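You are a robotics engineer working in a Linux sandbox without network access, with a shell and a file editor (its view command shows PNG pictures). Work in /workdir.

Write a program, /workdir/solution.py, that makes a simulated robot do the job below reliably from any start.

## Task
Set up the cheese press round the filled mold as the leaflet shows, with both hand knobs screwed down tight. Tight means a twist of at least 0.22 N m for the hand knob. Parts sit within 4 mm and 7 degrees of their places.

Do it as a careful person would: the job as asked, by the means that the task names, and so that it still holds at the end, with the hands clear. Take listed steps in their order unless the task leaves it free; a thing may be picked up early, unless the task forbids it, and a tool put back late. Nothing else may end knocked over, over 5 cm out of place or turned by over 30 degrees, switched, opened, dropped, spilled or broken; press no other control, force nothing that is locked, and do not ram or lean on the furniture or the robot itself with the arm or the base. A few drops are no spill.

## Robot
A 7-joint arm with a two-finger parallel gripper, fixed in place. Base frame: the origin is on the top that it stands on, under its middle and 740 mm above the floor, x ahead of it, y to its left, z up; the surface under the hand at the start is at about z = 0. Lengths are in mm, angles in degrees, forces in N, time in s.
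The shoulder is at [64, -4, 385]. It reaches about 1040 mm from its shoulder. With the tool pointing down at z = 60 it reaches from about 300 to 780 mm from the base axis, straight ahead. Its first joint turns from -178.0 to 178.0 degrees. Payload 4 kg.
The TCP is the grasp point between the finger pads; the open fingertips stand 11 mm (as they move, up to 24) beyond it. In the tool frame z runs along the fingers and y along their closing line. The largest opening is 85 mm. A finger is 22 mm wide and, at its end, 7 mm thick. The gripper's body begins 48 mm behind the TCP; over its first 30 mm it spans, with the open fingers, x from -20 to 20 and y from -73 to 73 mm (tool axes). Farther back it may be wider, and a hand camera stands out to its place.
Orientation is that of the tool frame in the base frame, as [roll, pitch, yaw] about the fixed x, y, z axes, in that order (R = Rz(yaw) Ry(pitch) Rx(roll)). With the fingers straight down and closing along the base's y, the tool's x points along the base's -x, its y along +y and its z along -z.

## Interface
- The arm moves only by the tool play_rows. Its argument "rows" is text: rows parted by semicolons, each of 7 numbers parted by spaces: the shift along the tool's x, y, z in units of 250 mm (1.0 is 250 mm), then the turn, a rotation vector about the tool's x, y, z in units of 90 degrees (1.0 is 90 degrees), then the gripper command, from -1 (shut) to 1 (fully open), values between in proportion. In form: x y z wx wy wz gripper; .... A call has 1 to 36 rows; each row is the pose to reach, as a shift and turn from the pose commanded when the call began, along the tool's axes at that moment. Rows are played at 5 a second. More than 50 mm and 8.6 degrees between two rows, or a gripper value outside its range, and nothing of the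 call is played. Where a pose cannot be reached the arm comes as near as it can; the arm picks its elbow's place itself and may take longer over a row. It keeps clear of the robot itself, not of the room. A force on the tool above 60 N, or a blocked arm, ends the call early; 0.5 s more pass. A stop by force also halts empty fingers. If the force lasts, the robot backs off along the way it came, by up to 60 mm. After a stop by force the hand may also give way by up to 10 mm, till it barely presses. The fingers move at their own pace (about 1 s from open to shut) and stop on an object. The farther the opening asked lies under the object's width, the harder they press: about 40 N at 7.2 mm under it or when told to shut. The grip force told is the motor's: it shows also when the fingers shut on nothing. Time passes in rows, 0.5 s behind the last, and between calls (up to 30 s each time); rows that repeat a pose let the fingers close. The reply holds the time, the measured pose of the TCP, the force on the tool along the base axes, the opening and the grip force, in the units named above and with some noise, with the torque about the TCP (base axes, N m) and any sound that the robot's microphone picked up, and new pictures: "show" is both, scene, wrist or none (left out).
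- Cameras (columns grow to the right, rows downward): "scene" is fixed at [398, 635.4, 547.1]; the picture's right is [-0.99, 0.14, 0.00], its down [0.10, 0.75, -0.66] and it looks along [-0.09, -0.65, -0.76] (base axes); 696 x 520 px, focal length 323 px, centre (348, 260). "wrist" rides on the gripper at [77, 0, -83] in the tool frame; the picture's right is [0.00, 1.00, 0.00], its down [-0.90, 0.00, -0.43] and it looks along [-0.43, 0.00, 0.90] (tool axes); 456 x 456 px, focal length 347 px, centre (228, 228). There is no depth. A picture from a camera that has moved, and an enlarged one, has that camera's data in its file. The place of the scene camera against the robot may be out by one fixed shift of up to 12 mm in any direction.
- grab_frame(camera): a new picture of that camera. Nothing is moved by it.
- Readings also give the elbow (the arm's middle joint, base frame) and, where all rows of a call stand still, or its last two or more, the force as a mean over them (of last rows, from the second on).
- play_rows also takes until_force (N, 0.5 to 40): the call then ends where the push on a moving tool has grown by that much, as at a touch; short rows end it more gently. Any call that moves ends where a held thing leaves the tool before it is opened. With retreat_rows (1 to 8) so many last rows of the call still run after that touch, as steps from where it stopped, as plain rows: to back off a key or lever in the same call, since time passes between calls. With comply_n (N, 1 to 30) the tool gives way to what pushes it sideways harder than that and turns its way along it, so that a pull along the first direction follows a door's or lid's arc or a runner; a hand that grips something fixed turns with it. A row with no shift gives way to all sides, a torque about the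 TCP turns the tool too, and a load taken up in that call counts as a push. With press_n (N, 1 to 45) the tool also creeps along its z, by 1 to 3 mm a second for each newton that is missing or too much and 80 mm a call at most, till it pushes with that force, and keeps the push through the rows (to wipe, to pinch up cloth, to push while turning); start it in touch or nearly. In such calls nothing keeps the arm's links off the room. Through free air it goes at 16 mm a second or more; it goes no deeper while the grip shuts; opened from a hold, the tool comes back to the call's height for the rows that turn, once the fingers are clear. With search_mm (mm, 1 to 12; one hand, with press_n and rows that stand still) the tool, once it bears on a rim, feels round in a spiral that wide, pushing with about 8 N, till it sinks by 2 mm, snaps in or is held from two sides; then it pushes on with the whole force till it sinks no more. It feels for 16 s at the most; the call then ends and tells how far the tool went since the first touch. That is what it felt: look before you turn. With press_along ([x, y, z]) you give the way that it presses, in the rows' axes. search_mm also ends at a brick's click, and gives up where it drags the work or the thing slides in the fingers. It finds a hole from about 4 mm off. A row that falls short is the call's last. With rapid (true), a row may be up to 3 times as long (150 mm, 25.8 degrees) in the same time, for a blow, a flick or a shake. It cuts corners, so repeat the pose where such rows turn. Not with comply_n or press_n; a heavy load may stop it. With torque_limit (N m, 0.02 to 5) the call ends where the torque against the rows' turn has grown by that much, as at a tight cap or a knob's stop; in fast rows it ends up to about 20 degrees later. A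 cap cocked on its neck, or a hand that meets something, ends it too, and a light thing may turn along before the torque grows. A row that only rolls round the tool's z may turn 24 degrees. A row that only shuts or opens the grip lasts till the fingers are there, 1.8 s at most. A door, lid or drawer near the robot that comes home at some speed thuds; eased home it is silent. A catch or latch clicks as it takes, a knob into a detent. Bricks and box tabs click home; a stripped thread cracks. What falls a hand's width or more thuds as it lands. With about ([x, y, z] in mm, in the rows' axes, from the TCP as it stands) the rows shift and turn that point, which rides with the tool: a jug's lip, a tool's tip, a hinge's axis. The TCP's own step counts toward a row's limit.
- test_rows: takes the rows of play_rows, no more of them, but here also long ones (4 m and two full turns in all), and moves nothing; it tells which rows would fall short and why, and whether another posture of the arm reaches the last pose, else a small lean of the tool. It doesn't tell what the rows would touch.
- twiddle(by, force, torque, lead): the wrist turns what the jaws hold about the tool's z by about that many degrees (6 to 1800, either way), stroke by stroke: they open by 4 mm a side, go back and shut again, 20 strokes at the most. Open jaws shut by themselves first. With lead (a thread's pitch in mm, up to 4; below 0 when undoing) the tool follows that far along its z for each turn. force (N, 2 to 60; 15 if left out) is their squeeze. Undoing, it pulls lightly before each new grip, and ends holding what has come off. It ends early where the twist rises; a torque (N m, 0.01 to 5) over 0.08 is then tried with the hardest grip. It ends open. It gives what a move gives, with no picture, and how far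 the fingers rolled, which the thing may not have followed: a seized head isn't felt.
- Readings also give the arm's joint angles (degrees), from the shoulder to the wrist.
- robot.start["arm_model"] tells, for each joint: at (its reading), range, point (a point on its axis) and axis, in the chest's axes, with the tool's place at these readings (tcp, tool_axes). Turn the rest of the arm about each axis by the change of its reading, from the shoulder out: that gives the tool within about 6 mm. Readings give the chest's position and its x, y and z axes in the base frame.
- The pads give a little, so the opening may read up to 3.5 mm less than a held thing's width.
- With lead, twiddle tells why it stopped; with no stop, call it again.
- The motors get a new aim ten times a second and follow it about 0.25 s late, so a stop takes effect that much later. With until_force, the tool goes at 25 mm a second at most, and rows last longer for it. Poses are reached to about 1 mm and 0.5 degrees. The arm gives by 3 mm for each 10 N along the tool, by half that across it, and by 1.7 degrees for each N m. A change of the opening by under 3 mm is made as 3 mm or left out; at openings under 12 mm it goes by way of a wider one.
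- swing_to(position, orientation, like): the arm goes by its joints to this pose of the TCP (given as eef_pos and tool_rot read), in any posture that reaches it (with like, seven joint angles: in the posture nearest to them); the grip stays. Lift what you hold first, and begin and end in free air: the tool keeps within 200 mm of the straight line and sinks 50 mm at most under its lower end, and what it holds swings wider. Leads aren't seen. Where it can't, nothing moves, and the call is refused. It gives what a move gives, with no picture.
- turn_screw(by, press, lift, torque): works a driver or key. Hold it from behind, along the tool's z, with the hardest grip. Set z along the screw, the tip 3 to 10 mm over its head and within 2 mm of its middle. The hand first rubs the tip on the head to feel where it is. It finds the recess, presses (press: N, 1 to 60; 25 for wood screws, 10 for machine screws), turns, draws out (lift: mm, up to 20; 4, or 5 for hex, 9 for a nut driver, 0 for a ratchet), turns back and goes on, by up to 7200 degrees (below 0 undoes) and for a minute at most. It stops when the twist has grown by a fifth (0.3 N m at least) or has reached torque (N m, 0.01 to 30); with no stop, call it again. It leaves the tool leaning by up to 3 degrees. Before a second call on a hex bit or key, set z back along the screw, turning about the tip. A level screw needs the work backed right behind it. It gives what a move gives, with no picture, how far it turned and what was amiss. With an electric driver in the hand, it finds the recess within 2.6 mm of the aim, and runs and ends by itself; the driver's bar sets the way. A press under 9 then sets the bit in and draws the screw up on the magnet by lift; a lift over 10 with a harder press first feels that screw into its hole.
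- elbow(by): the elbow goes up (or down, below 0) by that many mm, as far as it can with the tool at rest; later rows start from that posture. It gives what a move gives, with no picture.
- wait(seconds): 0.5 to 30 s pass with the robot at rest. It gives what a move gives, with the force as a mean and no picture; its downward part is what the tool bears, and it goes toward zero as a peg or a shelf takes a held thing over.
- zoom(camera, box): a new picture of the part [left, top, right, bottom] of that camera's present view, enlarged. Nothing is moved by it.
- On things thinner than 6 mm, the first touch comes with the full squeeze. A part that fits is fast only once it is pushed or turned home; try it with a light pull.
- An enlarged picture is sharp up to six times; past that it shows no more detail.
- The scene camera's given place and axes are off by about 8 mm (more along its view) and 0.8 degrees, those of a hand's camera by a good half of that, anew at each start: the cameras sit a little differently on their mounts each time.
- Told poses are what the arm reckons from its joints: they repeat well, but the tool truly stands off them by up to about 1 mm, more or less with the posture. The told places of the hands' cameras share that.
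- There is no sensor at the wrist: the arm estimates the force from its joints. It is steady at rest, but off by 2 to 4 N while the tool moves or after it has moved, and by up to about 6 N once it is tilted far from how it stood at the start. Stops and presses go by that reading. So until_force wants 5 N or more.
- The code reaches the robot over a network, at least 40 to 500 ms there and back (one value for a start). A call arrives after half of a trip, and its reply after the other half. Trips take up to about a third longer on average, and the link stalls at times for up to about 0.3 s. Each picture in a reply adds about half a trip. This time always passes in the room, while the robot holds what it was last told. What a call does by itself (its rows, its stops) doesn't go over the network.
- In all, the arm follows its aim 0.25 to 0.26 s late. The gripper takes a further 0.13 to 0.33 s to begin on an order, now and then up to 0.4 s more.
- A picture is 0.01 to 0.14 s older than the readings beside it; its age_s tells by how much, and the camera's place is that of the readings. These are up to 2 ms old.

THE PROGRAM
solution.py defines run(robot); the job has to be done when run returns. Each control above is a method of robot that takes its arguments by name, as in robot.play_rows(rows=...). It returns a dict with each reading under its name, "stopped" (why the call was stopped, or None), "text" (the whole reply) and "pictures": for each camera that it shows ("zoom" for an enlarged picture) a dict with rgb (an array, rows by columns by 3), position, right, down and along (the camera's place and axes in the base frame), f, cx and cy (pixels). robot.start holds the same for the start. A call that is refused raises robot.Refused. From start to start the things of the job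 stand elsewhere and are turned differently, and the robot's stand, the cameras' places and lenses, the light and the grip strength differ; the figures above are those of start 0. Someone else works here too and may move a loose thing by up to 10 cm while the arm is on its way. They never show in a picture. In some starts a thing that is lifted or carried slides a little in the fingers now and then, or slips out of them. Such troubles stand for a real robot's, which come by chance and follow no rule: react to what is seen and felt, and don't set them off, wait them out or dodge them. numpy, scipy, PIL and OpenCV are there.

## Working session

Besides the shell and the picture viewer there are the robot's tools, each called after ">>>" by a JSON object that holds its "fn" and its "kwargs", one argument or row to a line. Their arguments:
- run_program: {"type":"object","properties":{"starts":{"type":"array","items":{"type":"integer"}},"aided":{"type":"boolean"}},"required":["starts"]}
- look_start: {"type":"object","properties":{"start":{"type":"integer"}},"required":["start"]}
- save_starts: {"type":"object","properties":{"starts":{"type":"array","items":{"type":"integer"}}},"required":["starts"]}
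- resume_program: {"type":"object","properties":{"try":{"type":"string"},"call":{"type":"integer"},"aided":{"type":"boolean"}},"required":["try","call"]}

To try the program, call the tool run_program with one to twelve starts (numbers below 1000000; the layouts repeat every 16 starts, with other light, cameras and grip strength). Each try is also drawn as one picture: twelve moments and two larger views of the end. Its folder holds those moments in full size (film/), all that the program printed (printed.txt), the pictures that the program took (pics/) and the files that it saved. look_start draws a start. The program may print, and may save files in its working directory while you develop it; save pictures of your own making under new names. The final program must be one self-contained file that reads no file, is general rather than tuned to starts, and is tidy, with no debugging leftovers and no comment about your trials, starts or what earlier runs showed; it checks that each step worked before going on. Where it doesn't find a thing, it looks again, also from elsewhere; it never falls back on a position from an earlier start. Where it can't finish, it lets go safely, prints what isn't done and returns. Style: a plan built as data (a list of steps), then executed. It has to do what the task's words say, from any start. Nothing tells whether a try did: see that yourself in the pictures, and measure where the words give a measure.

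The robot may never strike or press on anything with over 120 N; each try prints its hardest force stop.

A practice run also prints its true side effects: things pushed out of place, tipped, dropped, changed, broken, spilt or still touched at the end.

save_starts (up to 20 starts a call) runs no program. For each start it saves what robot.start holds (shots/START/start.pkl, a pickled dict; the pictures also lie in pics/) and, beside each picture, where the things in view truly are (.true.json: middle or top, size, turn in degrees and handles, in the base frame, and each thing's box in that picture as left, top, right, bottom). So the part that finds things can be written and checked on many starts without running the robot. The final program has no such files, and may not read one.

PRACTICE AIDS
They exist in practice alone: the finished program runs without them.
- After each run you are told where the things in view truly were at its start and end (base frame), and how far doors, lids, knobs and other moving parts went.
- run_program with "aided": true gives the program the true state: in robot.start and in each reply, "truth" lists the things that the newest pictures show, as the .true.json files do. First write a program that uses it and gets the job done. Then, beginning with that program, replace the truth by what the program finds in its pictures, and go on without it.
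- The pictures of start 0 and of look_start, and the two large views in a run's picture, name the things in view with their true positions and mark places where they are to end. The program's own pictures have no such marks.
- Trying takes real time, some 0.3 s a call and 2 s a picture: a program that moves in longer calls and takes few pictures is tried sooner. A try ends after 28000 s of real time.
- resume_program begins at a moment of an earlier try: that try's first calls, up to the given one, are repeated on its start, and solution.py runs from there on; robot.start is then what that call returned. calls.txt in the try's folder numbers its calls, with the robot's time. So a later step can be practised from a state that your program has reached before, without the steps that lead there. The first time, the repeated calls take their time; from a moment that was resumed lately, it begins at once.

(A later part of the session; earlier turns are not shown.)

```bash
cd /workdir/dev; ls; wc -l src/*; cat build.sh; cat hooks.py
```

```text
build.sh
col.py
e1.py
e2.py
e3.py
ed.py
ev.sh
explib.py
fake.py
geo1.py
hooks.py
mont.py
ortho.py
rep.py
seg.sh
shapefit.py
side.py
side2.py
src
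src_013
src_014
src_016
src_018
stand.py
t_col.py
t_det.py
t_drop.py
t_ex0.py
t_ex1.py
t_ex2.py
t_ex3.py
t_ex4.py
t_hand.py
t_joints.py
t_lost.py
t_meas.py
t_pan.py
t_pr.py
t_seat.py
t_spring.py
t_sur.py
t_v.py
t_vis.py
t_w.py
tr.py
x_drop.py
x_par.py
x_press.py
x_steps.py
x_tmp.py
  102 src/a_head.py
  197 src/b_things.py
  399 src/c_vision.py
  241 src/d_arm.py
  167 src/e_room.py
  777 src/f_work.py
 1883 total
#!/bin/sh
cd /workdir/dev; cat src/[a-z]_*.py hooks.py "$@" > ../solution.py; python3 -m py_compile ../solution.py; rm -rf ../__pycache__; date

# ---- development hooks
import pickle as _pk, time as _time, traceback as _tb
from PIL import Image as _Im
np.set_printoptions(precision=2, suppress=True, linewidth=220)
_D = dict(n=0, t=0, calls=0, rec=[], log=open('calls.log', 'w'))
_N = open('notes.log', 'w')
def note(*a):
    print('[%.0f c%d p%d]' % (_D['t'], _D['calls'], _D['n']), *[round(float(x), 2) if isinstance(x, (float, np.floating)) else x for x in a], file=_N, flush=True)
class _Spy:
    def __init__(s, r): s._r = r; s.start = r.start; s.Refused = r.Refused
    def __getattr__(s, n):
        def f(**k):
            try: r = getattr(s._r, n)(**k)
            except s.Refused as e: note('REFUSED', n, str(e)[:200]); raise
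            _D['calls'] += 1; _D['t'] = r.get('time', _D['t'])
            extra = [l for l in r['text'].split('\n') if l.split(':')[0] not in ('time','eef_pos','tool_rot','contact_force','ft_torque','gripper_width','finger_force','joint angles','elbow','chest position','chest axes',"joints allow a turn about the tool's z of")]
            print(_D['calls'], n, {a: (b if a != 'rows' else b.count(';') + 1) for a, b in k.items()}, *[r.get(x) for x in ('time','eef_pos','tool_rot','contact_force','ft_torque','gripper_width','finger_force','joint angles')], extra, file=_D['log'], flush=True)
            if n == 'play_rows' and [e for e in extra if 'as much as was asked' not in e and 'mean force' not in e]: note('   !', [e[:130] for e in extra])
            if n == 'test_rows' and 'every row' not in r['text']: note('   test', r['text'][r['text'].find('('):][:130])
            for c, p in r['pictures'].items(): _D['n'] += 1; _D['pic'] = p; _D['truth'] = r.get('truth')
            return r
        return f
_look = Worker.look
def _spy_look(self, *a, **k):
    v = _look(self, *a, **k); v.n = _D['n']; v.raw = _D['pic']['rgb']; v.ov = v.raw.copy()
    import sys
    _D['rec'].append(dict(n=v.n, camera=v.camera, truth=_D.get('truth'), pic={a: b for a, b in _D['pic'].items() if a != 'rgb'}, mount=self.mount, tool=v.tool, width=self.arm.width, by=sys._getframe(1).f_code.co_name + '/' + sys._getframe(2).f_code.co_name, board=self.room.board, leaflet=self.room.leaflet, held=self.held and (self.held.kind.name, self.held.pose.copy()), loose=[(t.kind.name, t.pose.copy()) for t in self.room.loose], fitted=[(t.kind.name, t.pose.copy()) for t in self.room.fitted]))
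    _D.setdefault('views', []).append(v)
    for old in _D['views'][:-14]: _save(old)
    del _D['views'][:-14]
    return v
def _save(v):
    im = v.ov.copy(); edge = cv2.morphologyEx(np.uint8(v.clear > .5), cv2.MORPH_GRADIENT, np.ones((2, 2), np.uint8)) > 0; im[edge] = (255, 255, 0)
    cv2.putText(im, str(v.n), (8, 24), 0, .7, (255, 255, 255), 2); _Im.fromarray(im).save('v%03d.jpg' % v.n, quality=90)
Worker.look = _spy_look
_fit = fit
def fit(views, edges_of, *a, **k):
    r = _fit(views, edges_of, *a, **k)
    for v in views:
        if hasattr(v, 'ov'):
            if len(views) > 1: v.ov = v.raw.copy()
            e, px, _ = trace(v, edges_of, r[0], v.camera @ r[1])
            for u in px[e.seen & (sample(v.clear, px) > .5)]: cv2.circle(v.ov, tuple(int(c) for c in u * 16), 13, (255, 0, 255), -1, cv2.LINE_AA, 4)
    if len(views) > 1: note('calib', r[2], origin(r[0]), bearing(r[0][:3, 0]), origin(r[1]), rotation_vector(r[1]))
    return r
_survey = Worker.survey
def _spy_survey(self, step=None):
    _survey(self); r = self.room
    note('survey', r.wall, origin(inverse(r.board) @ r.leaflet), [(t.kind.name[-6:], *origin(t.pose)[:2].round().astype(int).tolist(), round(float(t.score), 2)) for t in r.loose])
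Worker.survey = _spy_survey
_co = Worker.carry_out
def _spy_co(self, step):
    T = lambda t: t and (t.kind.name, t.pose, t.score); r = self.room
    _pk.dump(dict(index=PLAN.index(step), arm={k: v for k, v in vars(self.arm).items() if k != 'robot'}, room=dict(vars(r), loose=[T(t) for t in r.loose], fitted=[T(t) for t in r.fitted]), held=T(self.held), rest={k: v for k, v in vars(self).items() if k not in ('robot', 'arm', 'room', 'held', 'overviews', 'grip', 'tumbled')}), open('state%03d.pkl' % _D['calls'], 'wb'))
    return _co(self, step)
Worker.carry_out = _spy_co
def resumed(robot, file):
    s = _pk.load(open(file, 'rb')); K = {k.name: k for k in PARTS}; T = lambda t: t and Thing(K[t[0]], t[1], t[2])
    w = Worker.__new__(Worker); w.robot = robot; w.arm = Arm.__new__(Arm); vars(w.arm).update(s['arm'], robot=robot); w.room = Room()
    vars(w.room).update(s['room'], loose=[T(t) for t in s['room']['loose']], fitted=[T(t) for t in s['room']['fitted']]); vars(w).update(s['rest'], held=T(s['held']), overviews=[], grip=None, tumbled=set())
    return w, s['index']
_sb = Setback.__init__
def _spy_sb(self, *a): note('SETBACK', *a); _sb(self, *a)
Setback.__init__ = _spy_sb
_run = run
def run(robot):
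    t0 = _time.process_time()
    try: _run(_Spy(robot))
    except Exception: print(_tb.format_exc()[-500:]); note('CRASH', _tb.format_exc()[-900:])
    finally:
        for v in _D.get('views', []): _save(v)
        _pk.dump(_D['rec'], open('rec.pkl', 'wb')); note('cpu', _time.process_time() - t0)
```

```bash
cd /workdir/dev; cat src/a_head.py src/b_things.py src/c_vision.py
```

```text
"""Sets up the cheese press round the filled mold and screws both hand knobs tight.

The hand camera is calibrated on the press, the table is surveyed, and the steps of
PLAN are carried out in the leaflet's order. Lengths are in mm and angles in degrees;
a pose is a 4 x 4 matrix in the robot's base frame.
"""
from dataclasses import dataclass

import cv2
import numpy as np
from scipy.spatial.transform import Rotation


class Setback(Exception):
    """Something went otherwise than meant; the step may be tried again."""


# ---------------------------------------------------------------- poses

UP = np.array([0.0, 0.0, 1.0])


def unit(v):
    return v / np.maximum(np.linalg.norm(v, axis=-1, keepdims=True), 1e-9)


def wrap(angle):
    return (angle + 180.0) % 360.0 - 180.0


def vec(x=0.0, y=0.0, z=0.0):
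    return np.stack(np.broadcast_arrays(x, y, z), -1).astype(float)


def shift(offset):
    offset = np.asarray(offset, float)
    pose = np.tile(np.eye(4), offset.shape[:-1] + (1, 1))
    pose[..., :3, 3] = offset
    return pose


def turn(rotation_vector):
    v = np.asarray(rotation_vector, float)
    pose = shift(np.zeros(v.shape))
    matrices = Rotation.from_rotvec(v.reshape(-1, 3), degrees=True).as_matrix()
    pose[..., :3, :3] = matrices.reshape(v.shape + (3,))
    return pose


def nudge(six):
    return shift(six[:3]) @ turn(six[3:])


def inverse(pose):
    return np.linalg.inv(pose)


def origin(pose):
    return pose[..., :3, 3]


def apply(pose, points):
    return points @ np.swapaxes(pose[..., :3, :3], -1, -2) + origin(pose)[..., None, :]


def rotation_vector(pose):
    return Rotation.from_matrix(pose[..., :3, :3]).as_rotvec(degrees=True)


def bearing(v):
    return np.degrees(np.arctan2(v[..., 1], v[..., 0]))


def angle_between(a, b):
    return np.degrees(np.arccos(np.clip((unit(a) * unit(b)).sum(-1), -1.0, 1.0)))


def righting(axis):
    """The least turn that sets an axis upright."""
    return turn(unit(np.cross(axis, UP)) * angle_between(axis, UP))


def grid(*ranges):
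    return [g.ravel() for g in np.meshgrid(*ranges, indexing="ij")]


def span(half, step):
    return np.arange(-round(half / step), round(half / step) + 1) * float(step)


def corners(xs, ys, zs):
    return vec(*grid(xs, ys, zs))


FINGERS_DOWN = turn([180.0, 0.0, 0.0])


def stance(heading, lean=0.0):
    """Fingers down, the camera on the side of heading, the wrist leant towards it."""
    return turn(vec(z=heading)) @ turn(vec(y=lean)) @ FINGERS_DOWN


# ---------------------------------------------------------------- the things

@dataclass(frozen=True)
class Kind:
    """A thing's shape in its own frame: z up, the origin under its middle."""
    name: str
    colour: str
    height: float
    radius: float               # of a round body; half the width of a long one
    body: tuple                 # the heights between which the main body lies
    half_length: float = 0.0    # of a long body
    circles: tuple = ()         # further edges, on its top or its foot: (x, z, radius)
    grip_width: float = 0.0
    grip_floor: float = 0.0     # the fingertips stay above this height
    grip_offset: float = 0.0    # from the axis to the wall, for things held by their wall
    hollow: float = 0.0         # the height of the floor inside its wall
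    tilts: tuple = ()           # in which it may lie after a fall; without 180, its ends are alike


ROD_OFFSET, ROD_RADIUS, ROD_TOP, BOARD_TOP = 90.0, 4.0, 217.0, 32.0

BOARD = Kind("press base", "wood", BOARD_TOP, 85.0, (9.4, 30.6), half_length=125.0)
PAN = Kind("whey pan", "steel", 20.0, 62.3, (0.0, 20.0),
           grip_width=3.8, grip_floor=5.5, grip_offset=60.5, hollow=2.0)
MOLD = Kind("filled mold", "cream", 78.0, 50.2, (0.0, 78.0), circles=((0, 78.0, 47.0),),
            grip_width=4.5, grip_floor=57.0, grip_offset=48.2, hollow=50.0)
FOLLOWER = Kind("follower", "blue", 38.0, 45.0, (0.0, 12.0), circles=((0, 38.0, 9.0),),
                grip_width=22.0, grip_floor=14.5)
PUSHER = Kind("pusher block", "brown", 46.0, 24.0, (0.0, 46.0), circles=((0, 46.0, 11.8), (0, 0.0, 11.8)),
              grip_width=48.0, grip_floor=20.0, tilts=(90,))
BAR = Kind("pressure bar", "brown", 18.0, 18.0, (0.0, 18.0), half_length=110.0,
           circles=((-ROD_OFFSET, 18.0, 5.0), (ROD_OFFSET, 18.0, 5.0)),
           grip_width=36.0, grip_floor=2.5)
SPRING = Kind("spring", "green", 34.0, 8.5, (0.0, 34.0), grip_width=17.0, grip_floor=12.0, tilts=(90,))
COLLAR = Kind("thrust collar", "white", 11.0, 14.0, (0.0, 11.0), circles=((0, 11.0, 4.5), (0, 0.0, 4.5)),
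              grip_width=28.0, grip_floor=2.0, tilts=(90,))
KNOB = Kind("hand knob", "black", 23.0, 19.9, (8.5, 21.0), circles=((0, 23.0, 17.9), (0, 0.0, 4.7)),
            grip_width=39.5, grip_floor=6.0, tilts=(39, 90, 180))
HUB = Kind("knob's hub", "black", KNOB.body[0], 9.5, (0.0, KNOB.body[0]))

LEAFLET_WIDTH, LEAFLET_DEPTH, LEAFLET_HEIGHT, LEAFLET_LEAN = 420.0, 195.0, 266.0, 27.0


@dataclass(eq=False)
class Thing:
    kind: Kind
    pose: np.ndarray
    score: float = 0.0

    @property
    def middle(self):
        return apply(self.pose, vec(z=[self.kind.height / 2]))[0]

    @property
    def tilt(self):
        """The nearest of the tilts in which it can rest."""
        now = angle_between(self.pose[:3, 2], UP)
        return min((0, *self.kind.tilts), key=lambda tilt: abs(tilt - now))

    @property
    def bottom(self):
        return apply(self.pose, hull_points(self.kind))[:, 2].min()

    @property
    def standing(self):
        """Whether it stands upright on the table."""
        return angle_between(self.pose[:3, 2], UP) < 0.1 and self.bottom < 5

    @property
    def heading(self):
        return bearing(self.pose[:3, 1]) - 90


@dataclass
class Edges:
    """Sample points on a shape's edges, as seen from one eye point."""
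    points: np.ndarray
    tangents: np.ndarray
    seen: np.ndarray
    outer: np.ndarray           # on the silhouette


def join(pieces):
    columns = [[p[0], np.broadcast_to(p[1], p[0].shape),
                np.broadcast_to(p[2], len(p[0])), np.broadcast_to(p[3], len(p[0]))]
               for p in pieces]
    return Edges(*(np.concatenate(column) for column in zip(*columns)))


def spokes(count):
    angles = np.arange(count) * 2 * np.pi / count
    return vec(np.cos(angles), np.sin(angles))


def circle_edge(eye, x, z, radius):
    out = spokes(16 if radius < 8 else 32)
    return out * radius + [x, 0, z], np.cross(UP, out), (eye[2] > z) == (z > 0), False


def flank_edges(eye, x, radius, low, high):
    """The two lines along which an upright cylinder's side turns out of sight."""
    distance = np.hypot(eye[0] - x, eye[1])
    angles, heights = grid(np.array([-1, 1]) * np.arccos(min(radius / distance, 1.0))
                           + np.arctan2(eye[1], eye[0] - x), np.linspace(low, high, 10)[1:-1])
    points = vec(x + radius * np.cos(angles), radius * np.sin(angles), heights)
    return points, UP, distance - radius > 0.15 * abs(eye[2] - high)


def drum_edges(kind, eye):
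    low, high = kind.body
    out = spokes(48)
    side = out @ eye > kind.radius
    pieces = [(out * kind.radius + [0, 0, z], np.cross(UP, out), side | cap, side != cap)
              for z, cap in ((low, eye[2] < low), (high, eye[2] > high))]
    return pieces + [flank_edges(eye, 0.0, kind.radius, low, high) + (True,)]


def knob_edges(kind, eye):
    """The body's edges, and the hub's where the body doesn't hide them."""
    pieces, low = drum_edges(kind, eye), kind.body[0]
    for points, tangents, seen, outer in drum_edges(HUB, eye):
        crossing = points + (eye - points) * (low - points[:, 2:]) / (eye[2] - points[:, 2:] + 1e-9)
        beside = np.hypot(crossing[:, 0], crossing[:, 1]) > kind.radius
        pieces.append((points, tangents, seen & (beside | (eye[2] < low)), outer & beside))
    return pieces


def bead_edges(kind, eye):
    """The outer side of a rolled rim."""
    out, thickness = spokes(72), kind.radius - kind.grip_offset
    core, along = out * kind.grip_offset + [0, 0, kind.height - thickness], np.cross(UP, out)
    return [(core + thickness * unit(np.cross(along, eye - core)), along, True, True)]


def box_edges(kind, eye):
    low, high = kind.body
    pieces = []
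    for out in spokes(4):
        along = np.cross(UP, out)
        depth, length = (np.abs(v[:2]) @ [kind.half_length, kind.radius] for v in (out, along))
        line = out * depth + np.linspace(4 - length, length - 4, 8 + int(length / 6))[:, None] * along
        side = out @ eye > depth
        for z, cap in ((low, eye[2] < low), (high, eye[2] > high)):
            pieces.append((line + [0, 0, z], along, side | cap, side != cap))
    return pieces


def outline(kind):
    """The function that gives a thing's edges for an eye point in the thing's frame."""
    def edges(eye):
        body = {BAR: box_edges, BOARD: box_edges, PAN: bead_edges, KNOB: knob_edges}.get(kind, drum_edges)
        return join(body(kind, eye) + [circle_edge(eye, *circle) for circle in kind.circles])
    return edges


def press_outline(bare_from):
    """The board's silhouette and the rods' ends, which are bare above the given heights."""
    def edges(eye):
        pieces = [(p, t, seen & outer, outer) for p, t, seen, outer in box_edges(BOARD, eye)]
        for x, low in bare_from.items():
            low = min(max(low, ROD_TOP - 32), ROD_TOP - 4)
            pieces.append(circle_edge(eye, x, ROD_TOP, 3.0))
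            pieces.append(flank_edges(eye, x, ROD_RADIUS, low, ROD_TOP - 3) + (False,))
        return join(pieces)
    return edges


def mismatch(first, second):
    """How far apart two poses of a thing put its corners."""
    points = hull_points(first.kind)
    return np.linalg.norm(apply(first.pose, points) - apply(second.pose, points), axis=1).max()


def hull_points(kind):
    """Points whose convex hull holds the thing."""
    if kind.half_length:
        return corners([-kind.half_length, kind.half_length], [-kind.radius, kind.radius],
                       [0, kind.height])
    ring = spokes(16) * kind.radius
    foot = spokes(16) * HUB.radius if kind is KNOB else ring
    top = ring * (0.25 if kind is FOLLOWER else 1.0)
    return np.concatenate([foot, ring + kind.body[0] * UP, ring + kind.body[1] * UP, top + kind.height * UP])


def rest_headings(kind, tilt):
    """Enough headings to tell all ways apart in which a thing lies in a tilt, and their spacing."""
    step = 6.0 if kind.half_length else 15.0 if tilt % 180 else 360.0
    return np.arange(0, 360 if kind is KNOB else 180, step), step % 360


def resting(kind, place, heading=0.0, tilt=0.0):
    """The pose of a thing on the table with its middle over a place, tilted towards a heading."""
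    pose = turn(vec(y=tilt)) @ shift(-kind.height / 2 * UP)
    lowest = apply(pose, hull_points(kind))[..., 2].min(-1)
    return shift(vec(place[..., 0], place[..., 1], -lowest)) @ turn(vec(z=heading)) @ pose


# ---------------------------------------------------------------- seeing

# Ranges of log(red / green), log(blue / green) and log(green), each less the table's.
COLOURS = {
    "table": ((-0.16, 0.11), (-0.11, 0.11), (-1.35, 9.0)),
    "wood": ((0.24, 0.80), (-0.7, 0.03), (-0.6, 9.0)),
    "steel": ((0.11, 0.52), (-0.22, 0.22), (-0.9, 9.0)),
    "cream": ((0.12, 0.46), (-0.38, 0.2), (-0.1, 9.0)),
    "white": ((0.10, 0.40), (-0.1, 0.2), (-0.15, 9.0)),
    "black": ((0.10, 0.55), (-0.25, 0.25), (-9.0, -0.15)),
    "dark": ((-0.10, 0.55), (-0.30, 0.30), (-9.0, -1.25)),
    "blue": ((-9.0, 0.10), (0.17, 9.0), (-9.0, 9.0)),
    "green": ((-9.0, 0.05), (-9.0, -0.15), (-9.0, 9.0)),
    "brown": ((0.40, 9.0), (-9.0, 0.0), (-9.0, 0.3)),
}


def camera_pose(picture):
    pose = shift(picture["position"])
    axes = np.stack([picture["right"], picture["down"], picture["along"]], 1)
    pose[:3, :3] = Rotation.from_matrix(axes).as_matrix()
    return pose


def sample(image, pixels, outside=0.0):
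    flat = np.asarray(pixels, np.float32).reshape(-1, pixels.shape[-2], 2)
    values = cv2.remap(image, flat, None, cv2.INTER_LINEAR, borderValue=outside)
    return values.reshape(pixels.shape[:-1] + image.shape[2:])


class View:
    """A picture with its camera, its colours and the pixels that known things cover."""

    def __init__(self, picture, mount=np.eye(4)):
        self.camera = camera_pose(picture) @ mount
        self.focal = picture["f"]
        self.centre = np.array([picture["cx"], picture["cy"]]) - 0.5
        self.rgb = cv2.GaussianBlur(picture["rgb"].astype(np.float32), (0, 0), 0.8)
        red, green, blue = np.log(self.rgb + 4).transpose(2, 0, 1)
        tone = np.stack([red - green, blue - green, green], -1)
        table = (np.abs(tone[..., 0] + 0.22) < 0.15) & (np.abs(tone[..., 1] + 0.14) < 0.14)
        usual = np.float32([-0.18, -0.15, 4.65])
        self.tone = tone - (np.median(tone[table], 0) if table.mean() > 0.02 else usual)
        self.clear = np.ones(green.shape, np.float32)
        self.clear[:3] = self.clear[-3:] = self.clear[:, :3] = self.clear[:, -3:] = 0
        self.maps = {}

    @property
    def eye(self):
        return origin(self.camera)

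    def project(self, points, camera=None):
        camera = self.camera if camera is None else camera
        local = (points - origin(camera)) @ camera[:3, :3]
        return local[..., :2] / np.maximum(local[..., 2:], 1.0) * self.focal + self.centre

    def on_plane(self, pixel, height):
        ray = self.camera[:3, :3] @ np.append((pixel - self.centre) / self.focal, 1.0)
        return self.eye + ray * (height - self.eye[2]) / min(ray[2], -1e-3)

    def scale(self, point):
        """Pixels to the millimetre at a point."""
        return self.focal / max((point - self.eye) @ self.camera[:3, 2], 30.0)

    def hull_mask(self, points, margin):
        mask = np.zeros_like(self.clear)
        points = points[(points - self.eye) @ self.camera[:3, 2] > 10]
        if len(points) > 2:
            hull = cv2.convexHull(np.round(self.project(points)).astype(np.int32))
            cv2.fillConvexPoly(mask, hull, 1)
            cv2.polylines(mask, [hull], True, 1, max(2 * margin, 1))
        return mask

    def cover(self, points, margin=3):
        """Leaves out the pixels in the hull of some points."""
        self.clear *= 1 - self.hull_mask(points, margin)

    def cover_dark(self, points, margin):
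        """Leaves out the dark pixels in the hull of some points."""
        dark = cv2.morphologyEx(np.float32(self.tone[..., 2] < -0.45), cv2.MORPH_CLOSE, np.ones((15, 15)))
        self.clear *= 1 - self.hull_mask(points, margin) * cv2.dilate(dark, np.ones((2 * margin + 1,) * 2))

    def keep_only(self, points):
        """Leaves out the pixels outside the hull of some points."""
        self.clear *= self.hull_mask(points, 0)

    def colour(self, name):
        """How well each pixel has a colour, from 0 to 1."""
        if name not in self.maps:
            low, high = np.float32(COLOURS[name]).T
            depth = np.minimum(self.tone - low, high - self.tone) / np.float32([0.06, 0.06, 0.2])
< truncated lines 391-419 >
...[1, -1]
    inward = ((pixels - pixels[edges.outer].mean(0)) * normals).sum(1) < 0
    return edges, pixels, np.where(inward[:, None], -normals, normals)


def scan(view, kind, poses, offsets, band, on_table):
    """The best of some poses, each tried at all offsets, by the colours at its silhouette."""
    own, table = view.colour(kind.colour), view.colour("table")
    best = Thing(kind, poses[0], -1.0)
    for pose in poses:
        edges, _, normals = trace(view, outline(kind), pose)
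        pixels = view.project(apply(pose, edges.points[edges.outer]) + offsets[:, None])
        step = normals[edges.outer] * max(2.3, band * view.scale(origin(pose)))
        inner, outer = pixels - step, pixels + step
        beyond = 1 - sample(own, outer)
        if on_table:
            beyond = np.maximum(0.6 * beyond, sample(table, outer))
        seen = sample(view.clear, inner) * sample(view.clear, outer)
        least = (0.6 if on_table else 0.25) * seen.shape[1]
        scores = (seen * sample(own, inner) * beyond).sum(1) / np.maximum(seen.sum(1), least)
        ranks = scores - 1e-4 * np.linalg.norm(offsets, axis=1)
        k = np.argmax(ranks)
        if ranks[k] > best.score:
            best = Thing(kind, shift(offsets[k]) @ pose, ranks[k])
    return best


def nearest_edges(image, pixels, normals, reach):
    """How far along each normal the plainest edge lies, and how strong it is."""
    steps = span(reach + 1, 0.5)
    line = pixels[:, None] + steps[:, None] * normals[:, None]
    sideways = (normals[:, ::-1] * [1, -1])[:, None]
    profile = sum(sample(image, line + s * sideways) for s in (-1.2, 0, 1.2)) / 3
    profile = profile.reshape(len(pixels), len(steps), -1)
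    slope = np.linalg.norm(profile[:, 2:] - profile[:, :-2], axis=2)
    before, here, after = slope[:, :-2], slope[:, 1:-1], slope[:, 2:]
    steps = steps[2:-2]
    peaks = here * ((here >= before) & (here >= after))
    pick = np.arange(len(pixels)), np.argmax(peaks * np.exp(-(steps / reach) ** 2), 1)
    curve = np.minimum((before - 2 * here + after)[pick], -1e-6)
    return steps[pick[1]] + np.clip((before - after)[pick] / curve, -1, 1) / 4, peaks[pick]


def fit(views, edges_of, pose, frame, spread, reaches, mount_spread=(0,) * 6, by_colour=None):
    """Draws a shape's edges onto those of the pictures.

    The pose may shift and turn in the given frame, and the camera on its mount, each by about
    its spread. Gives the pose, the mount's correction and the share of the edges that agree.
    """
    spread = np.array([*spread, *mount_spread], float)
    free = np.flatnonzero(spread)
    images = [v.rgb if by_colour is None else 100 * v.colour(by_colour) for v in views]
    relative = inverse(frame) @ pose

    def traces(x):
        moved = frame @ nudge(x[:6]) @ relative
        return [trace(v, edges_of, moved, v.camera @ nudge(x[6:])) for v in views]

    x = np.zeros(12)
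    for reach in reaches:
        now = traces(x)
        found = [nearest_edges(image, *t[1:], reach) for image, t in zip(images, now)]
        gaps, strengths = np.concatenate(found, 1)
        seen = np.concatenate([t[0].seen * sample(v.clear, t[1]) for v, t in zip(views, now)])
        weights = seen * np.clip((strengths - 2.5) / 8, 0, 1)
        slopes = np.stack([np.concatenate([((m[1] - t[1]) * t[2]).sum(1) / 0.01 for m, t in
                                           zip(traces(x + 0.01 * np.eye(12)[k]), now)])
                           for k in free], 1)
        step, width = np.zeros(len(free)), max(reach / 3, 0.6)
        for _ in range(8):
            trust = weights / (1 + ((gaps - slopes @ step) / width) ** 2) ** 2 / width ** 2
            step = np.linalg.solve(slopes.T @ (trust[:, None] * slopes) + np.diag(spread[free] ** -2),
                                   slopes.T @ (trust * gaps) - x[free] / spread[free] ** 2)
        x[free] += step
    agree = (weights > 0.2) & (np.abs(gaps - slopes @ step) < (1.2 if by_colour is None else 2.5))
    share = agree.sum() / max((seen > 0.5).sum(), 20)
    return frame @ nudge(x[:6]) @ relative, nudge(x[6:]), share


def fit_thing(views, thing, frame, spread, reach):
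    """A thing's pose to a fraction of a pixel; reach is how far off it may be."""
    pixels = max(reach * views[0].scale(thing.middle), 2.5)
    pose, _, share = fit(views, outline(thing.kind), thing.pose, frame, spread,
                         np.geomspace(pixels, 2.0, 5),
                         by_colour="green" if thing.kind is SPRING else None)
    return Thing(thing.kind, pose, share)


def fit_on_table(views, thing, reach):
    """As fit_thing, for a thing that rests on something level."""
    turning = 0.0 if thing.tilt in (0, 180) and thing.kind is not BAR else reach if thing.kind is BAR else 4 * reach
    return fit_thing(views, thing, shift(thing.middle), (reach, reach, 0.35, 0, 0, turning), reach)


def distinct(things, count, gap):
    """The best few of some guesses at a thing that differ by more than a gap."""
    picked = []
    for thing in sorted(things, key=lambda t: -t.score):
        if len(picked) < count and all(mismatch(thing, other) > gap for other in picked):
            picked.append(thing)
    return picked


def edge_scan(view, kind, poses, offsets, count):
    """Of some poses, each tried at all offsets, the few whose edges lie best on the picture's."""
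    image = 100 * view.colour(kind.colour) if kind is SPRING else view.rgb
    found = []
    for pose in poses:
        edges, _, normals = trace(view, outline(kind), pose)
        pixels = view.project(apply(pose, edges.points[edges.seen]) + offsets[:, None])
        step = 1.5 * normals[edges.seen]
        contrast = (sample(image, pixels + step) - sample(image, pixels - step)).reshape(*pixels.shape[:2], -1)
        seen = sample(view.clear, pixels)
        strength = np.clip((np.linalg.norm(contrast, axis=2) - 4) / 20, 0, 1)
        scores = (seen * strength).sum(1) / np.maximum(seen.sum(1), 0.25 * seen.shape[1])
        found += [Thing(kind, shift(offsets[k]) @ pose, scores[k]) for k in np.argsort(-scores)[:12]]
    return distinct(found, count, 3.0)


def colour_share(view, thing):
    """How much of a thing's silhouette has the thing's colour just inside it."""
    edges, pixels, normals = trace(view, outline(thing.kind), thing.pose)
    inner = (pixels - normals * max(1.5, 1.5 * view.scale(thing.middle)))[edges.outer]
    seen = sample(view.clear, inner)
    return (seen * sample(view.colour(thing.kind.colour), inner)).sum() / max(seen.sum(), 8)


def find_in_fingers(view, held):
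    """A held thing's pose. It may have slid down and sagged or, less likely, been pushed askew."""
    kind, expected = held.kind, view.tool @ held.pose
    pivot = view.tool @ shift([0, 0, fingertip(kind.grip_width) - 8])
    loose = 1.0 * (kind is BAR or kind.grip_offset > 0)
    plain = 1.0 * (kind is not SPRING)      # the ends of a coil are too uneven to show more than a slide
    sags = np.arange(0, 14, 1.5) * np.sign(held.pose[1, 3]) if kind.grip_offset else np.zeros(1)
    sagged, swung = (pivot @ turn(vec(*grid(*turns))) @ inverse(pivot) @ expected
                     for turns in ((sags, [0]), (sags[::3], span(15, 2.5))))
    guesses = [Thing(kind, expected)] + edge_scan(view, kind, sagged, vec(z=np.arange(-25, 9, 0.75)), 4)
    if plain:
        x, z = grid(span(10, 0.75), np.arange(-9, 25, 0.75))
        guesses += edge_scan(view, kind, swung, vec(x, 0, z) @ view.tool[:3, :3].T, 4)
    found = [fit_thing([view], guess, pivot, (plain, 0.5 * plain, 1.5, plain + loose, 1.5 * plain, loose), 1.5)
             for guess in guesses]
    ranks = []
    for thing in found:
        change = inverse(pivot) @ thing.pose @ inverse(expected) @ pivot
        colours = scan(view, kind, [thing.pose], np.zeros((1, 3)), 1.5, False).score
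        thing.score = np.sqrt(thing.score * max(colours, 0))
        ranks.append(thing.score - 0.025 * abs(change[0, 3]) - 0.003 * abs(change[2, 3])
                     - 0.008 * abs(rotation_vector(change)[1]) - 0.08 * (thing is not found[0]))
    return found[np.argmax(ranks)]


def match_on_table(view, kind, place, radius, tilt=0):
    """The likeliest pose of a thing that rests on the table within a radius of a place."""
    coarse = min(6.0, kind.radius / 3)
    headings, step = rest_headings(kind, tilt)
    poses = resting(kind, place, headings, tilt)
    rough = scan(view, kind, poses, vec(*grid(*[span(radius, coarse)] * 2)), coarse, True)
    poses = resting(kind, rough.middle, rough.heading + np.unique(span(0.75, 0.25) * step), tilt)
    return scan(view, kind, poses, vec(*grid(*[span(7.5, 1.5)] * 2)), 7.0 if kind is BOARD else 2.2, True)


def verified(views, thing, propped=False):
    """A thing fitted to all pictures that show its place, scored by its edges and its colours there."""
    points = apply(thing.pose, hull_points(thing.kind))
    shown = np.array([sample(v.clear, v.project(points)).mean() for v in views])
    views = [v for v, share in zip(views, shown) if share >= min(0.6, shown.max())]
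    if propped:
        turning = 3.0 if thing.kind is BAR else 12.0 * (thing.tilt % 180 > 0)
        thing = fit_thing(views, thing, shift(thing.middle), (4, 4, 2, 3, 3, turning), 6.0)
    thing = fit_on_table(views, thing, 3.0)
    offsets = vec(*grid(*[span(1.5, 1.5)] * 2))
    colours = np.mean([scan(v, thing.kind, [thing.pose], offsets, 2.2, True).score for v in views])
    return Thing(thing.kind, thing.pose, np.sqrt(max(thing.score * colours, 0)))


def end_for_end(thing):
    """A lying thing turned round about the middle of its body."""
    pivot = shift(apply(thing.pose, vec(z=[np.mean(thing.kind.body)]))[0])
    return Thing(thing.kind, pivot @ turn([0, 0, 180]) @ inverse(pivot) @ thing.pose)


def matches_on_table(views, kind, place):
    """A fallen thing near a place, in each way that it may lie on the table."""
    guesses = [match_on_table(view, kind, place, 30, tilt) for tilt in (0, *kind.tilts) for view in views]
    guesses += [end_for_end(t) for t in guesses if kind is KNOB and t.tilt == 90]
    return [verified(views, t) for t in guesses]


def matches_on_press(views, kind, rests):
    """A fallen thing in the likeliest of some rests on the press, given as poses with their offsets."""
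    guesses = []
    for view in views:
        band = min(6.0, kind.radius / 3)
        found = [scan(view, kind, [pose], offsets, band, False) for pose, offsets in rests]
        for tilt in (0, *kind.tilts):
            guesses += distinct([t for t in found if t.tilt == tilt], 2 if tilt else 5, band)
    guesses += [end_for_end(t) for t in guesses if kind is KNOB and t.tilt == 90]
    return [verified(views, t, propped=True) for t in guesses]


def likeliest(things):
    """The best match for a fallen thing; of two that are about as good, the one in the commoner rest."""
    note("rests", [(t.tilt, int(t.standing), int(t.bottom), round(float(t.score), 2)) for t in sorted(things, key=lambda t: -t.score)[:5]])
    return max(things, key=lambda t: t.score + 0.03 * (t.tilt == 0) + 0.04 * t.standing - 0.05 * (t.tilt % 90 > 0))


def sightings(view, kind, least=0.45, tilts=()):
    """All things of a kind that a picture shows on the table, the plainest first."""
    mask = np.uint8(view.colour(kind.colour) * view.clear > 0.5)
    mask = cv2.morphologyEx(mask, cv2.MORPH_CLOSE, np.ones((3, 3), np.uint8))
    _, _, stats, centres = cv2.connectedComponentsWithStats(mask)
    size = max(kind.half_length, kind.radius)
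    found = []
    for area, centre in zip(stats[1:, cv2.CC_STAT_AREA], centres[1:]):
        place = view.on_plane(centre, sum(kind.body) / 2)
        slant = unit(view.eye - place)[2]
        share = area / view.scale(place) ** 2 / (np.pi * size * kind.radius) / slant
        if 0.25 < share < 12 and slant > 0.3 and np.hypot(*place[:2]) < 1200:
            found += [match_on_table(view, kind, place, 0.5 * size + 10 * min(share, 6), tilt)
                      for tilt in (0, *tilts)]
    return sorted((t for t in found if t.score > least), key=lambda t: -t.score)


def shows_gone(view, thing):
    """Whether a picture shows bare table where a thing is thought to be."""
    points = apply(thing.pose, hull_points(thing.kind))
    pixels = view.project(points + 0.25 * (thing.middle - points))
    return (sample(view.clear, pixels) * sample(view.colour("table"), pixels)).mean() > 0.6


def towards_lug(view, pan):
    """The pan's pose with x towards one of its six lugs, which show where its floor is not smooth."""
    angles = np.radians(np.arange(0, 360, 1.5))
    ring = vec(np.cos(angles), np.sin(angles))
    pixels = view.project(apply(pan.pose, np.stack([ring * r + z * UP for r, z in
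                                                    ((53, 4), (54.5, 6), (56, 8), (57.5, 9))])))
    shade = sample(np.ascontiguousarray(view.tone[..., 2]), pixels)
    rough = np.abs(2 * shade - np.roll(shade, 4, 1) - np.roll(shade, -4, 1))
    seen = sample(view.clear, pixels)
    seen = seen * np.roll(seen, 4, 1) * np.roll(seen, -4, 1)
    rough = np.minimum(rough, 0.3)
    rough = (rough - (rough * seen).sum() / max(seen.sum(), 1)) * seen
    return pan.pose @ turn(vec(z=np.degrees(np.angle((rough * np.exp(6j * angles)).sum())) / 6))


def table_charts(views, frame, xs, ys, colour):
    """For each cell of the table, the most that any picture shows of a colour there."""
    return np.fmax.reduce([v.chart(v.colour(colour), frame, xs, ys) for v in views])


def find_wall(views, board):
    """How far the table is seen to go on behind the board."""
    xs, ys = span(600, 10), np.arange(0, 800, 5.0)
    rows = (table_charts(views, board, xs, ys, "table") > 0.7).sum(1) > 8
    return ys[rows].max() if rows.any() else 0.0


def find_leaflet(views, board):
    """The frame at the middle of the leaflet's foot: paper behind it, table before and beside."""
    cell, half = 5.0, LEAFLET_WIDTH / 2
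    xs, ys = span(900, cell), span(700, cell)
    paper, table = (np.nan_to_num(table_charts(views, board, xs, ys, colour))
                    for colour in ("white", "table"))
    paper = np.float32(paper * (1 - table))
    x, y = np.meshgrid(span(260, cell), span(80, cell))
    best = 0.0, None
    for heading in span(15, 1.5):
        u, v = apply(turn([0, 0, -heading]), vec(x, y))[..., :2].transpose(2, 0, 1)
        strips = ((paper, (np.abs(u) < half) & (v > 0) & (v < 15)),
                  (table, (np.abs(u) < half) & (v < 0) & (v > -15)),
                  (table, (np.abs(np.abs(u) - half - 15) < 15) & (np.abs(v) < 15)))
        score = np.prod([cv2.filter2D(np.float32(image), -1, np.float32(strip / strip.sum()))
                         for image, strip in strips], 0)
        row, column = np.unravel_index(np.argmax(score), score.shape)
        if score[row, column] > best[0]:
            best = score[row, column], board @ nudge([xs[column], ys[row], 0, 0, 0, heading])
    return best
```

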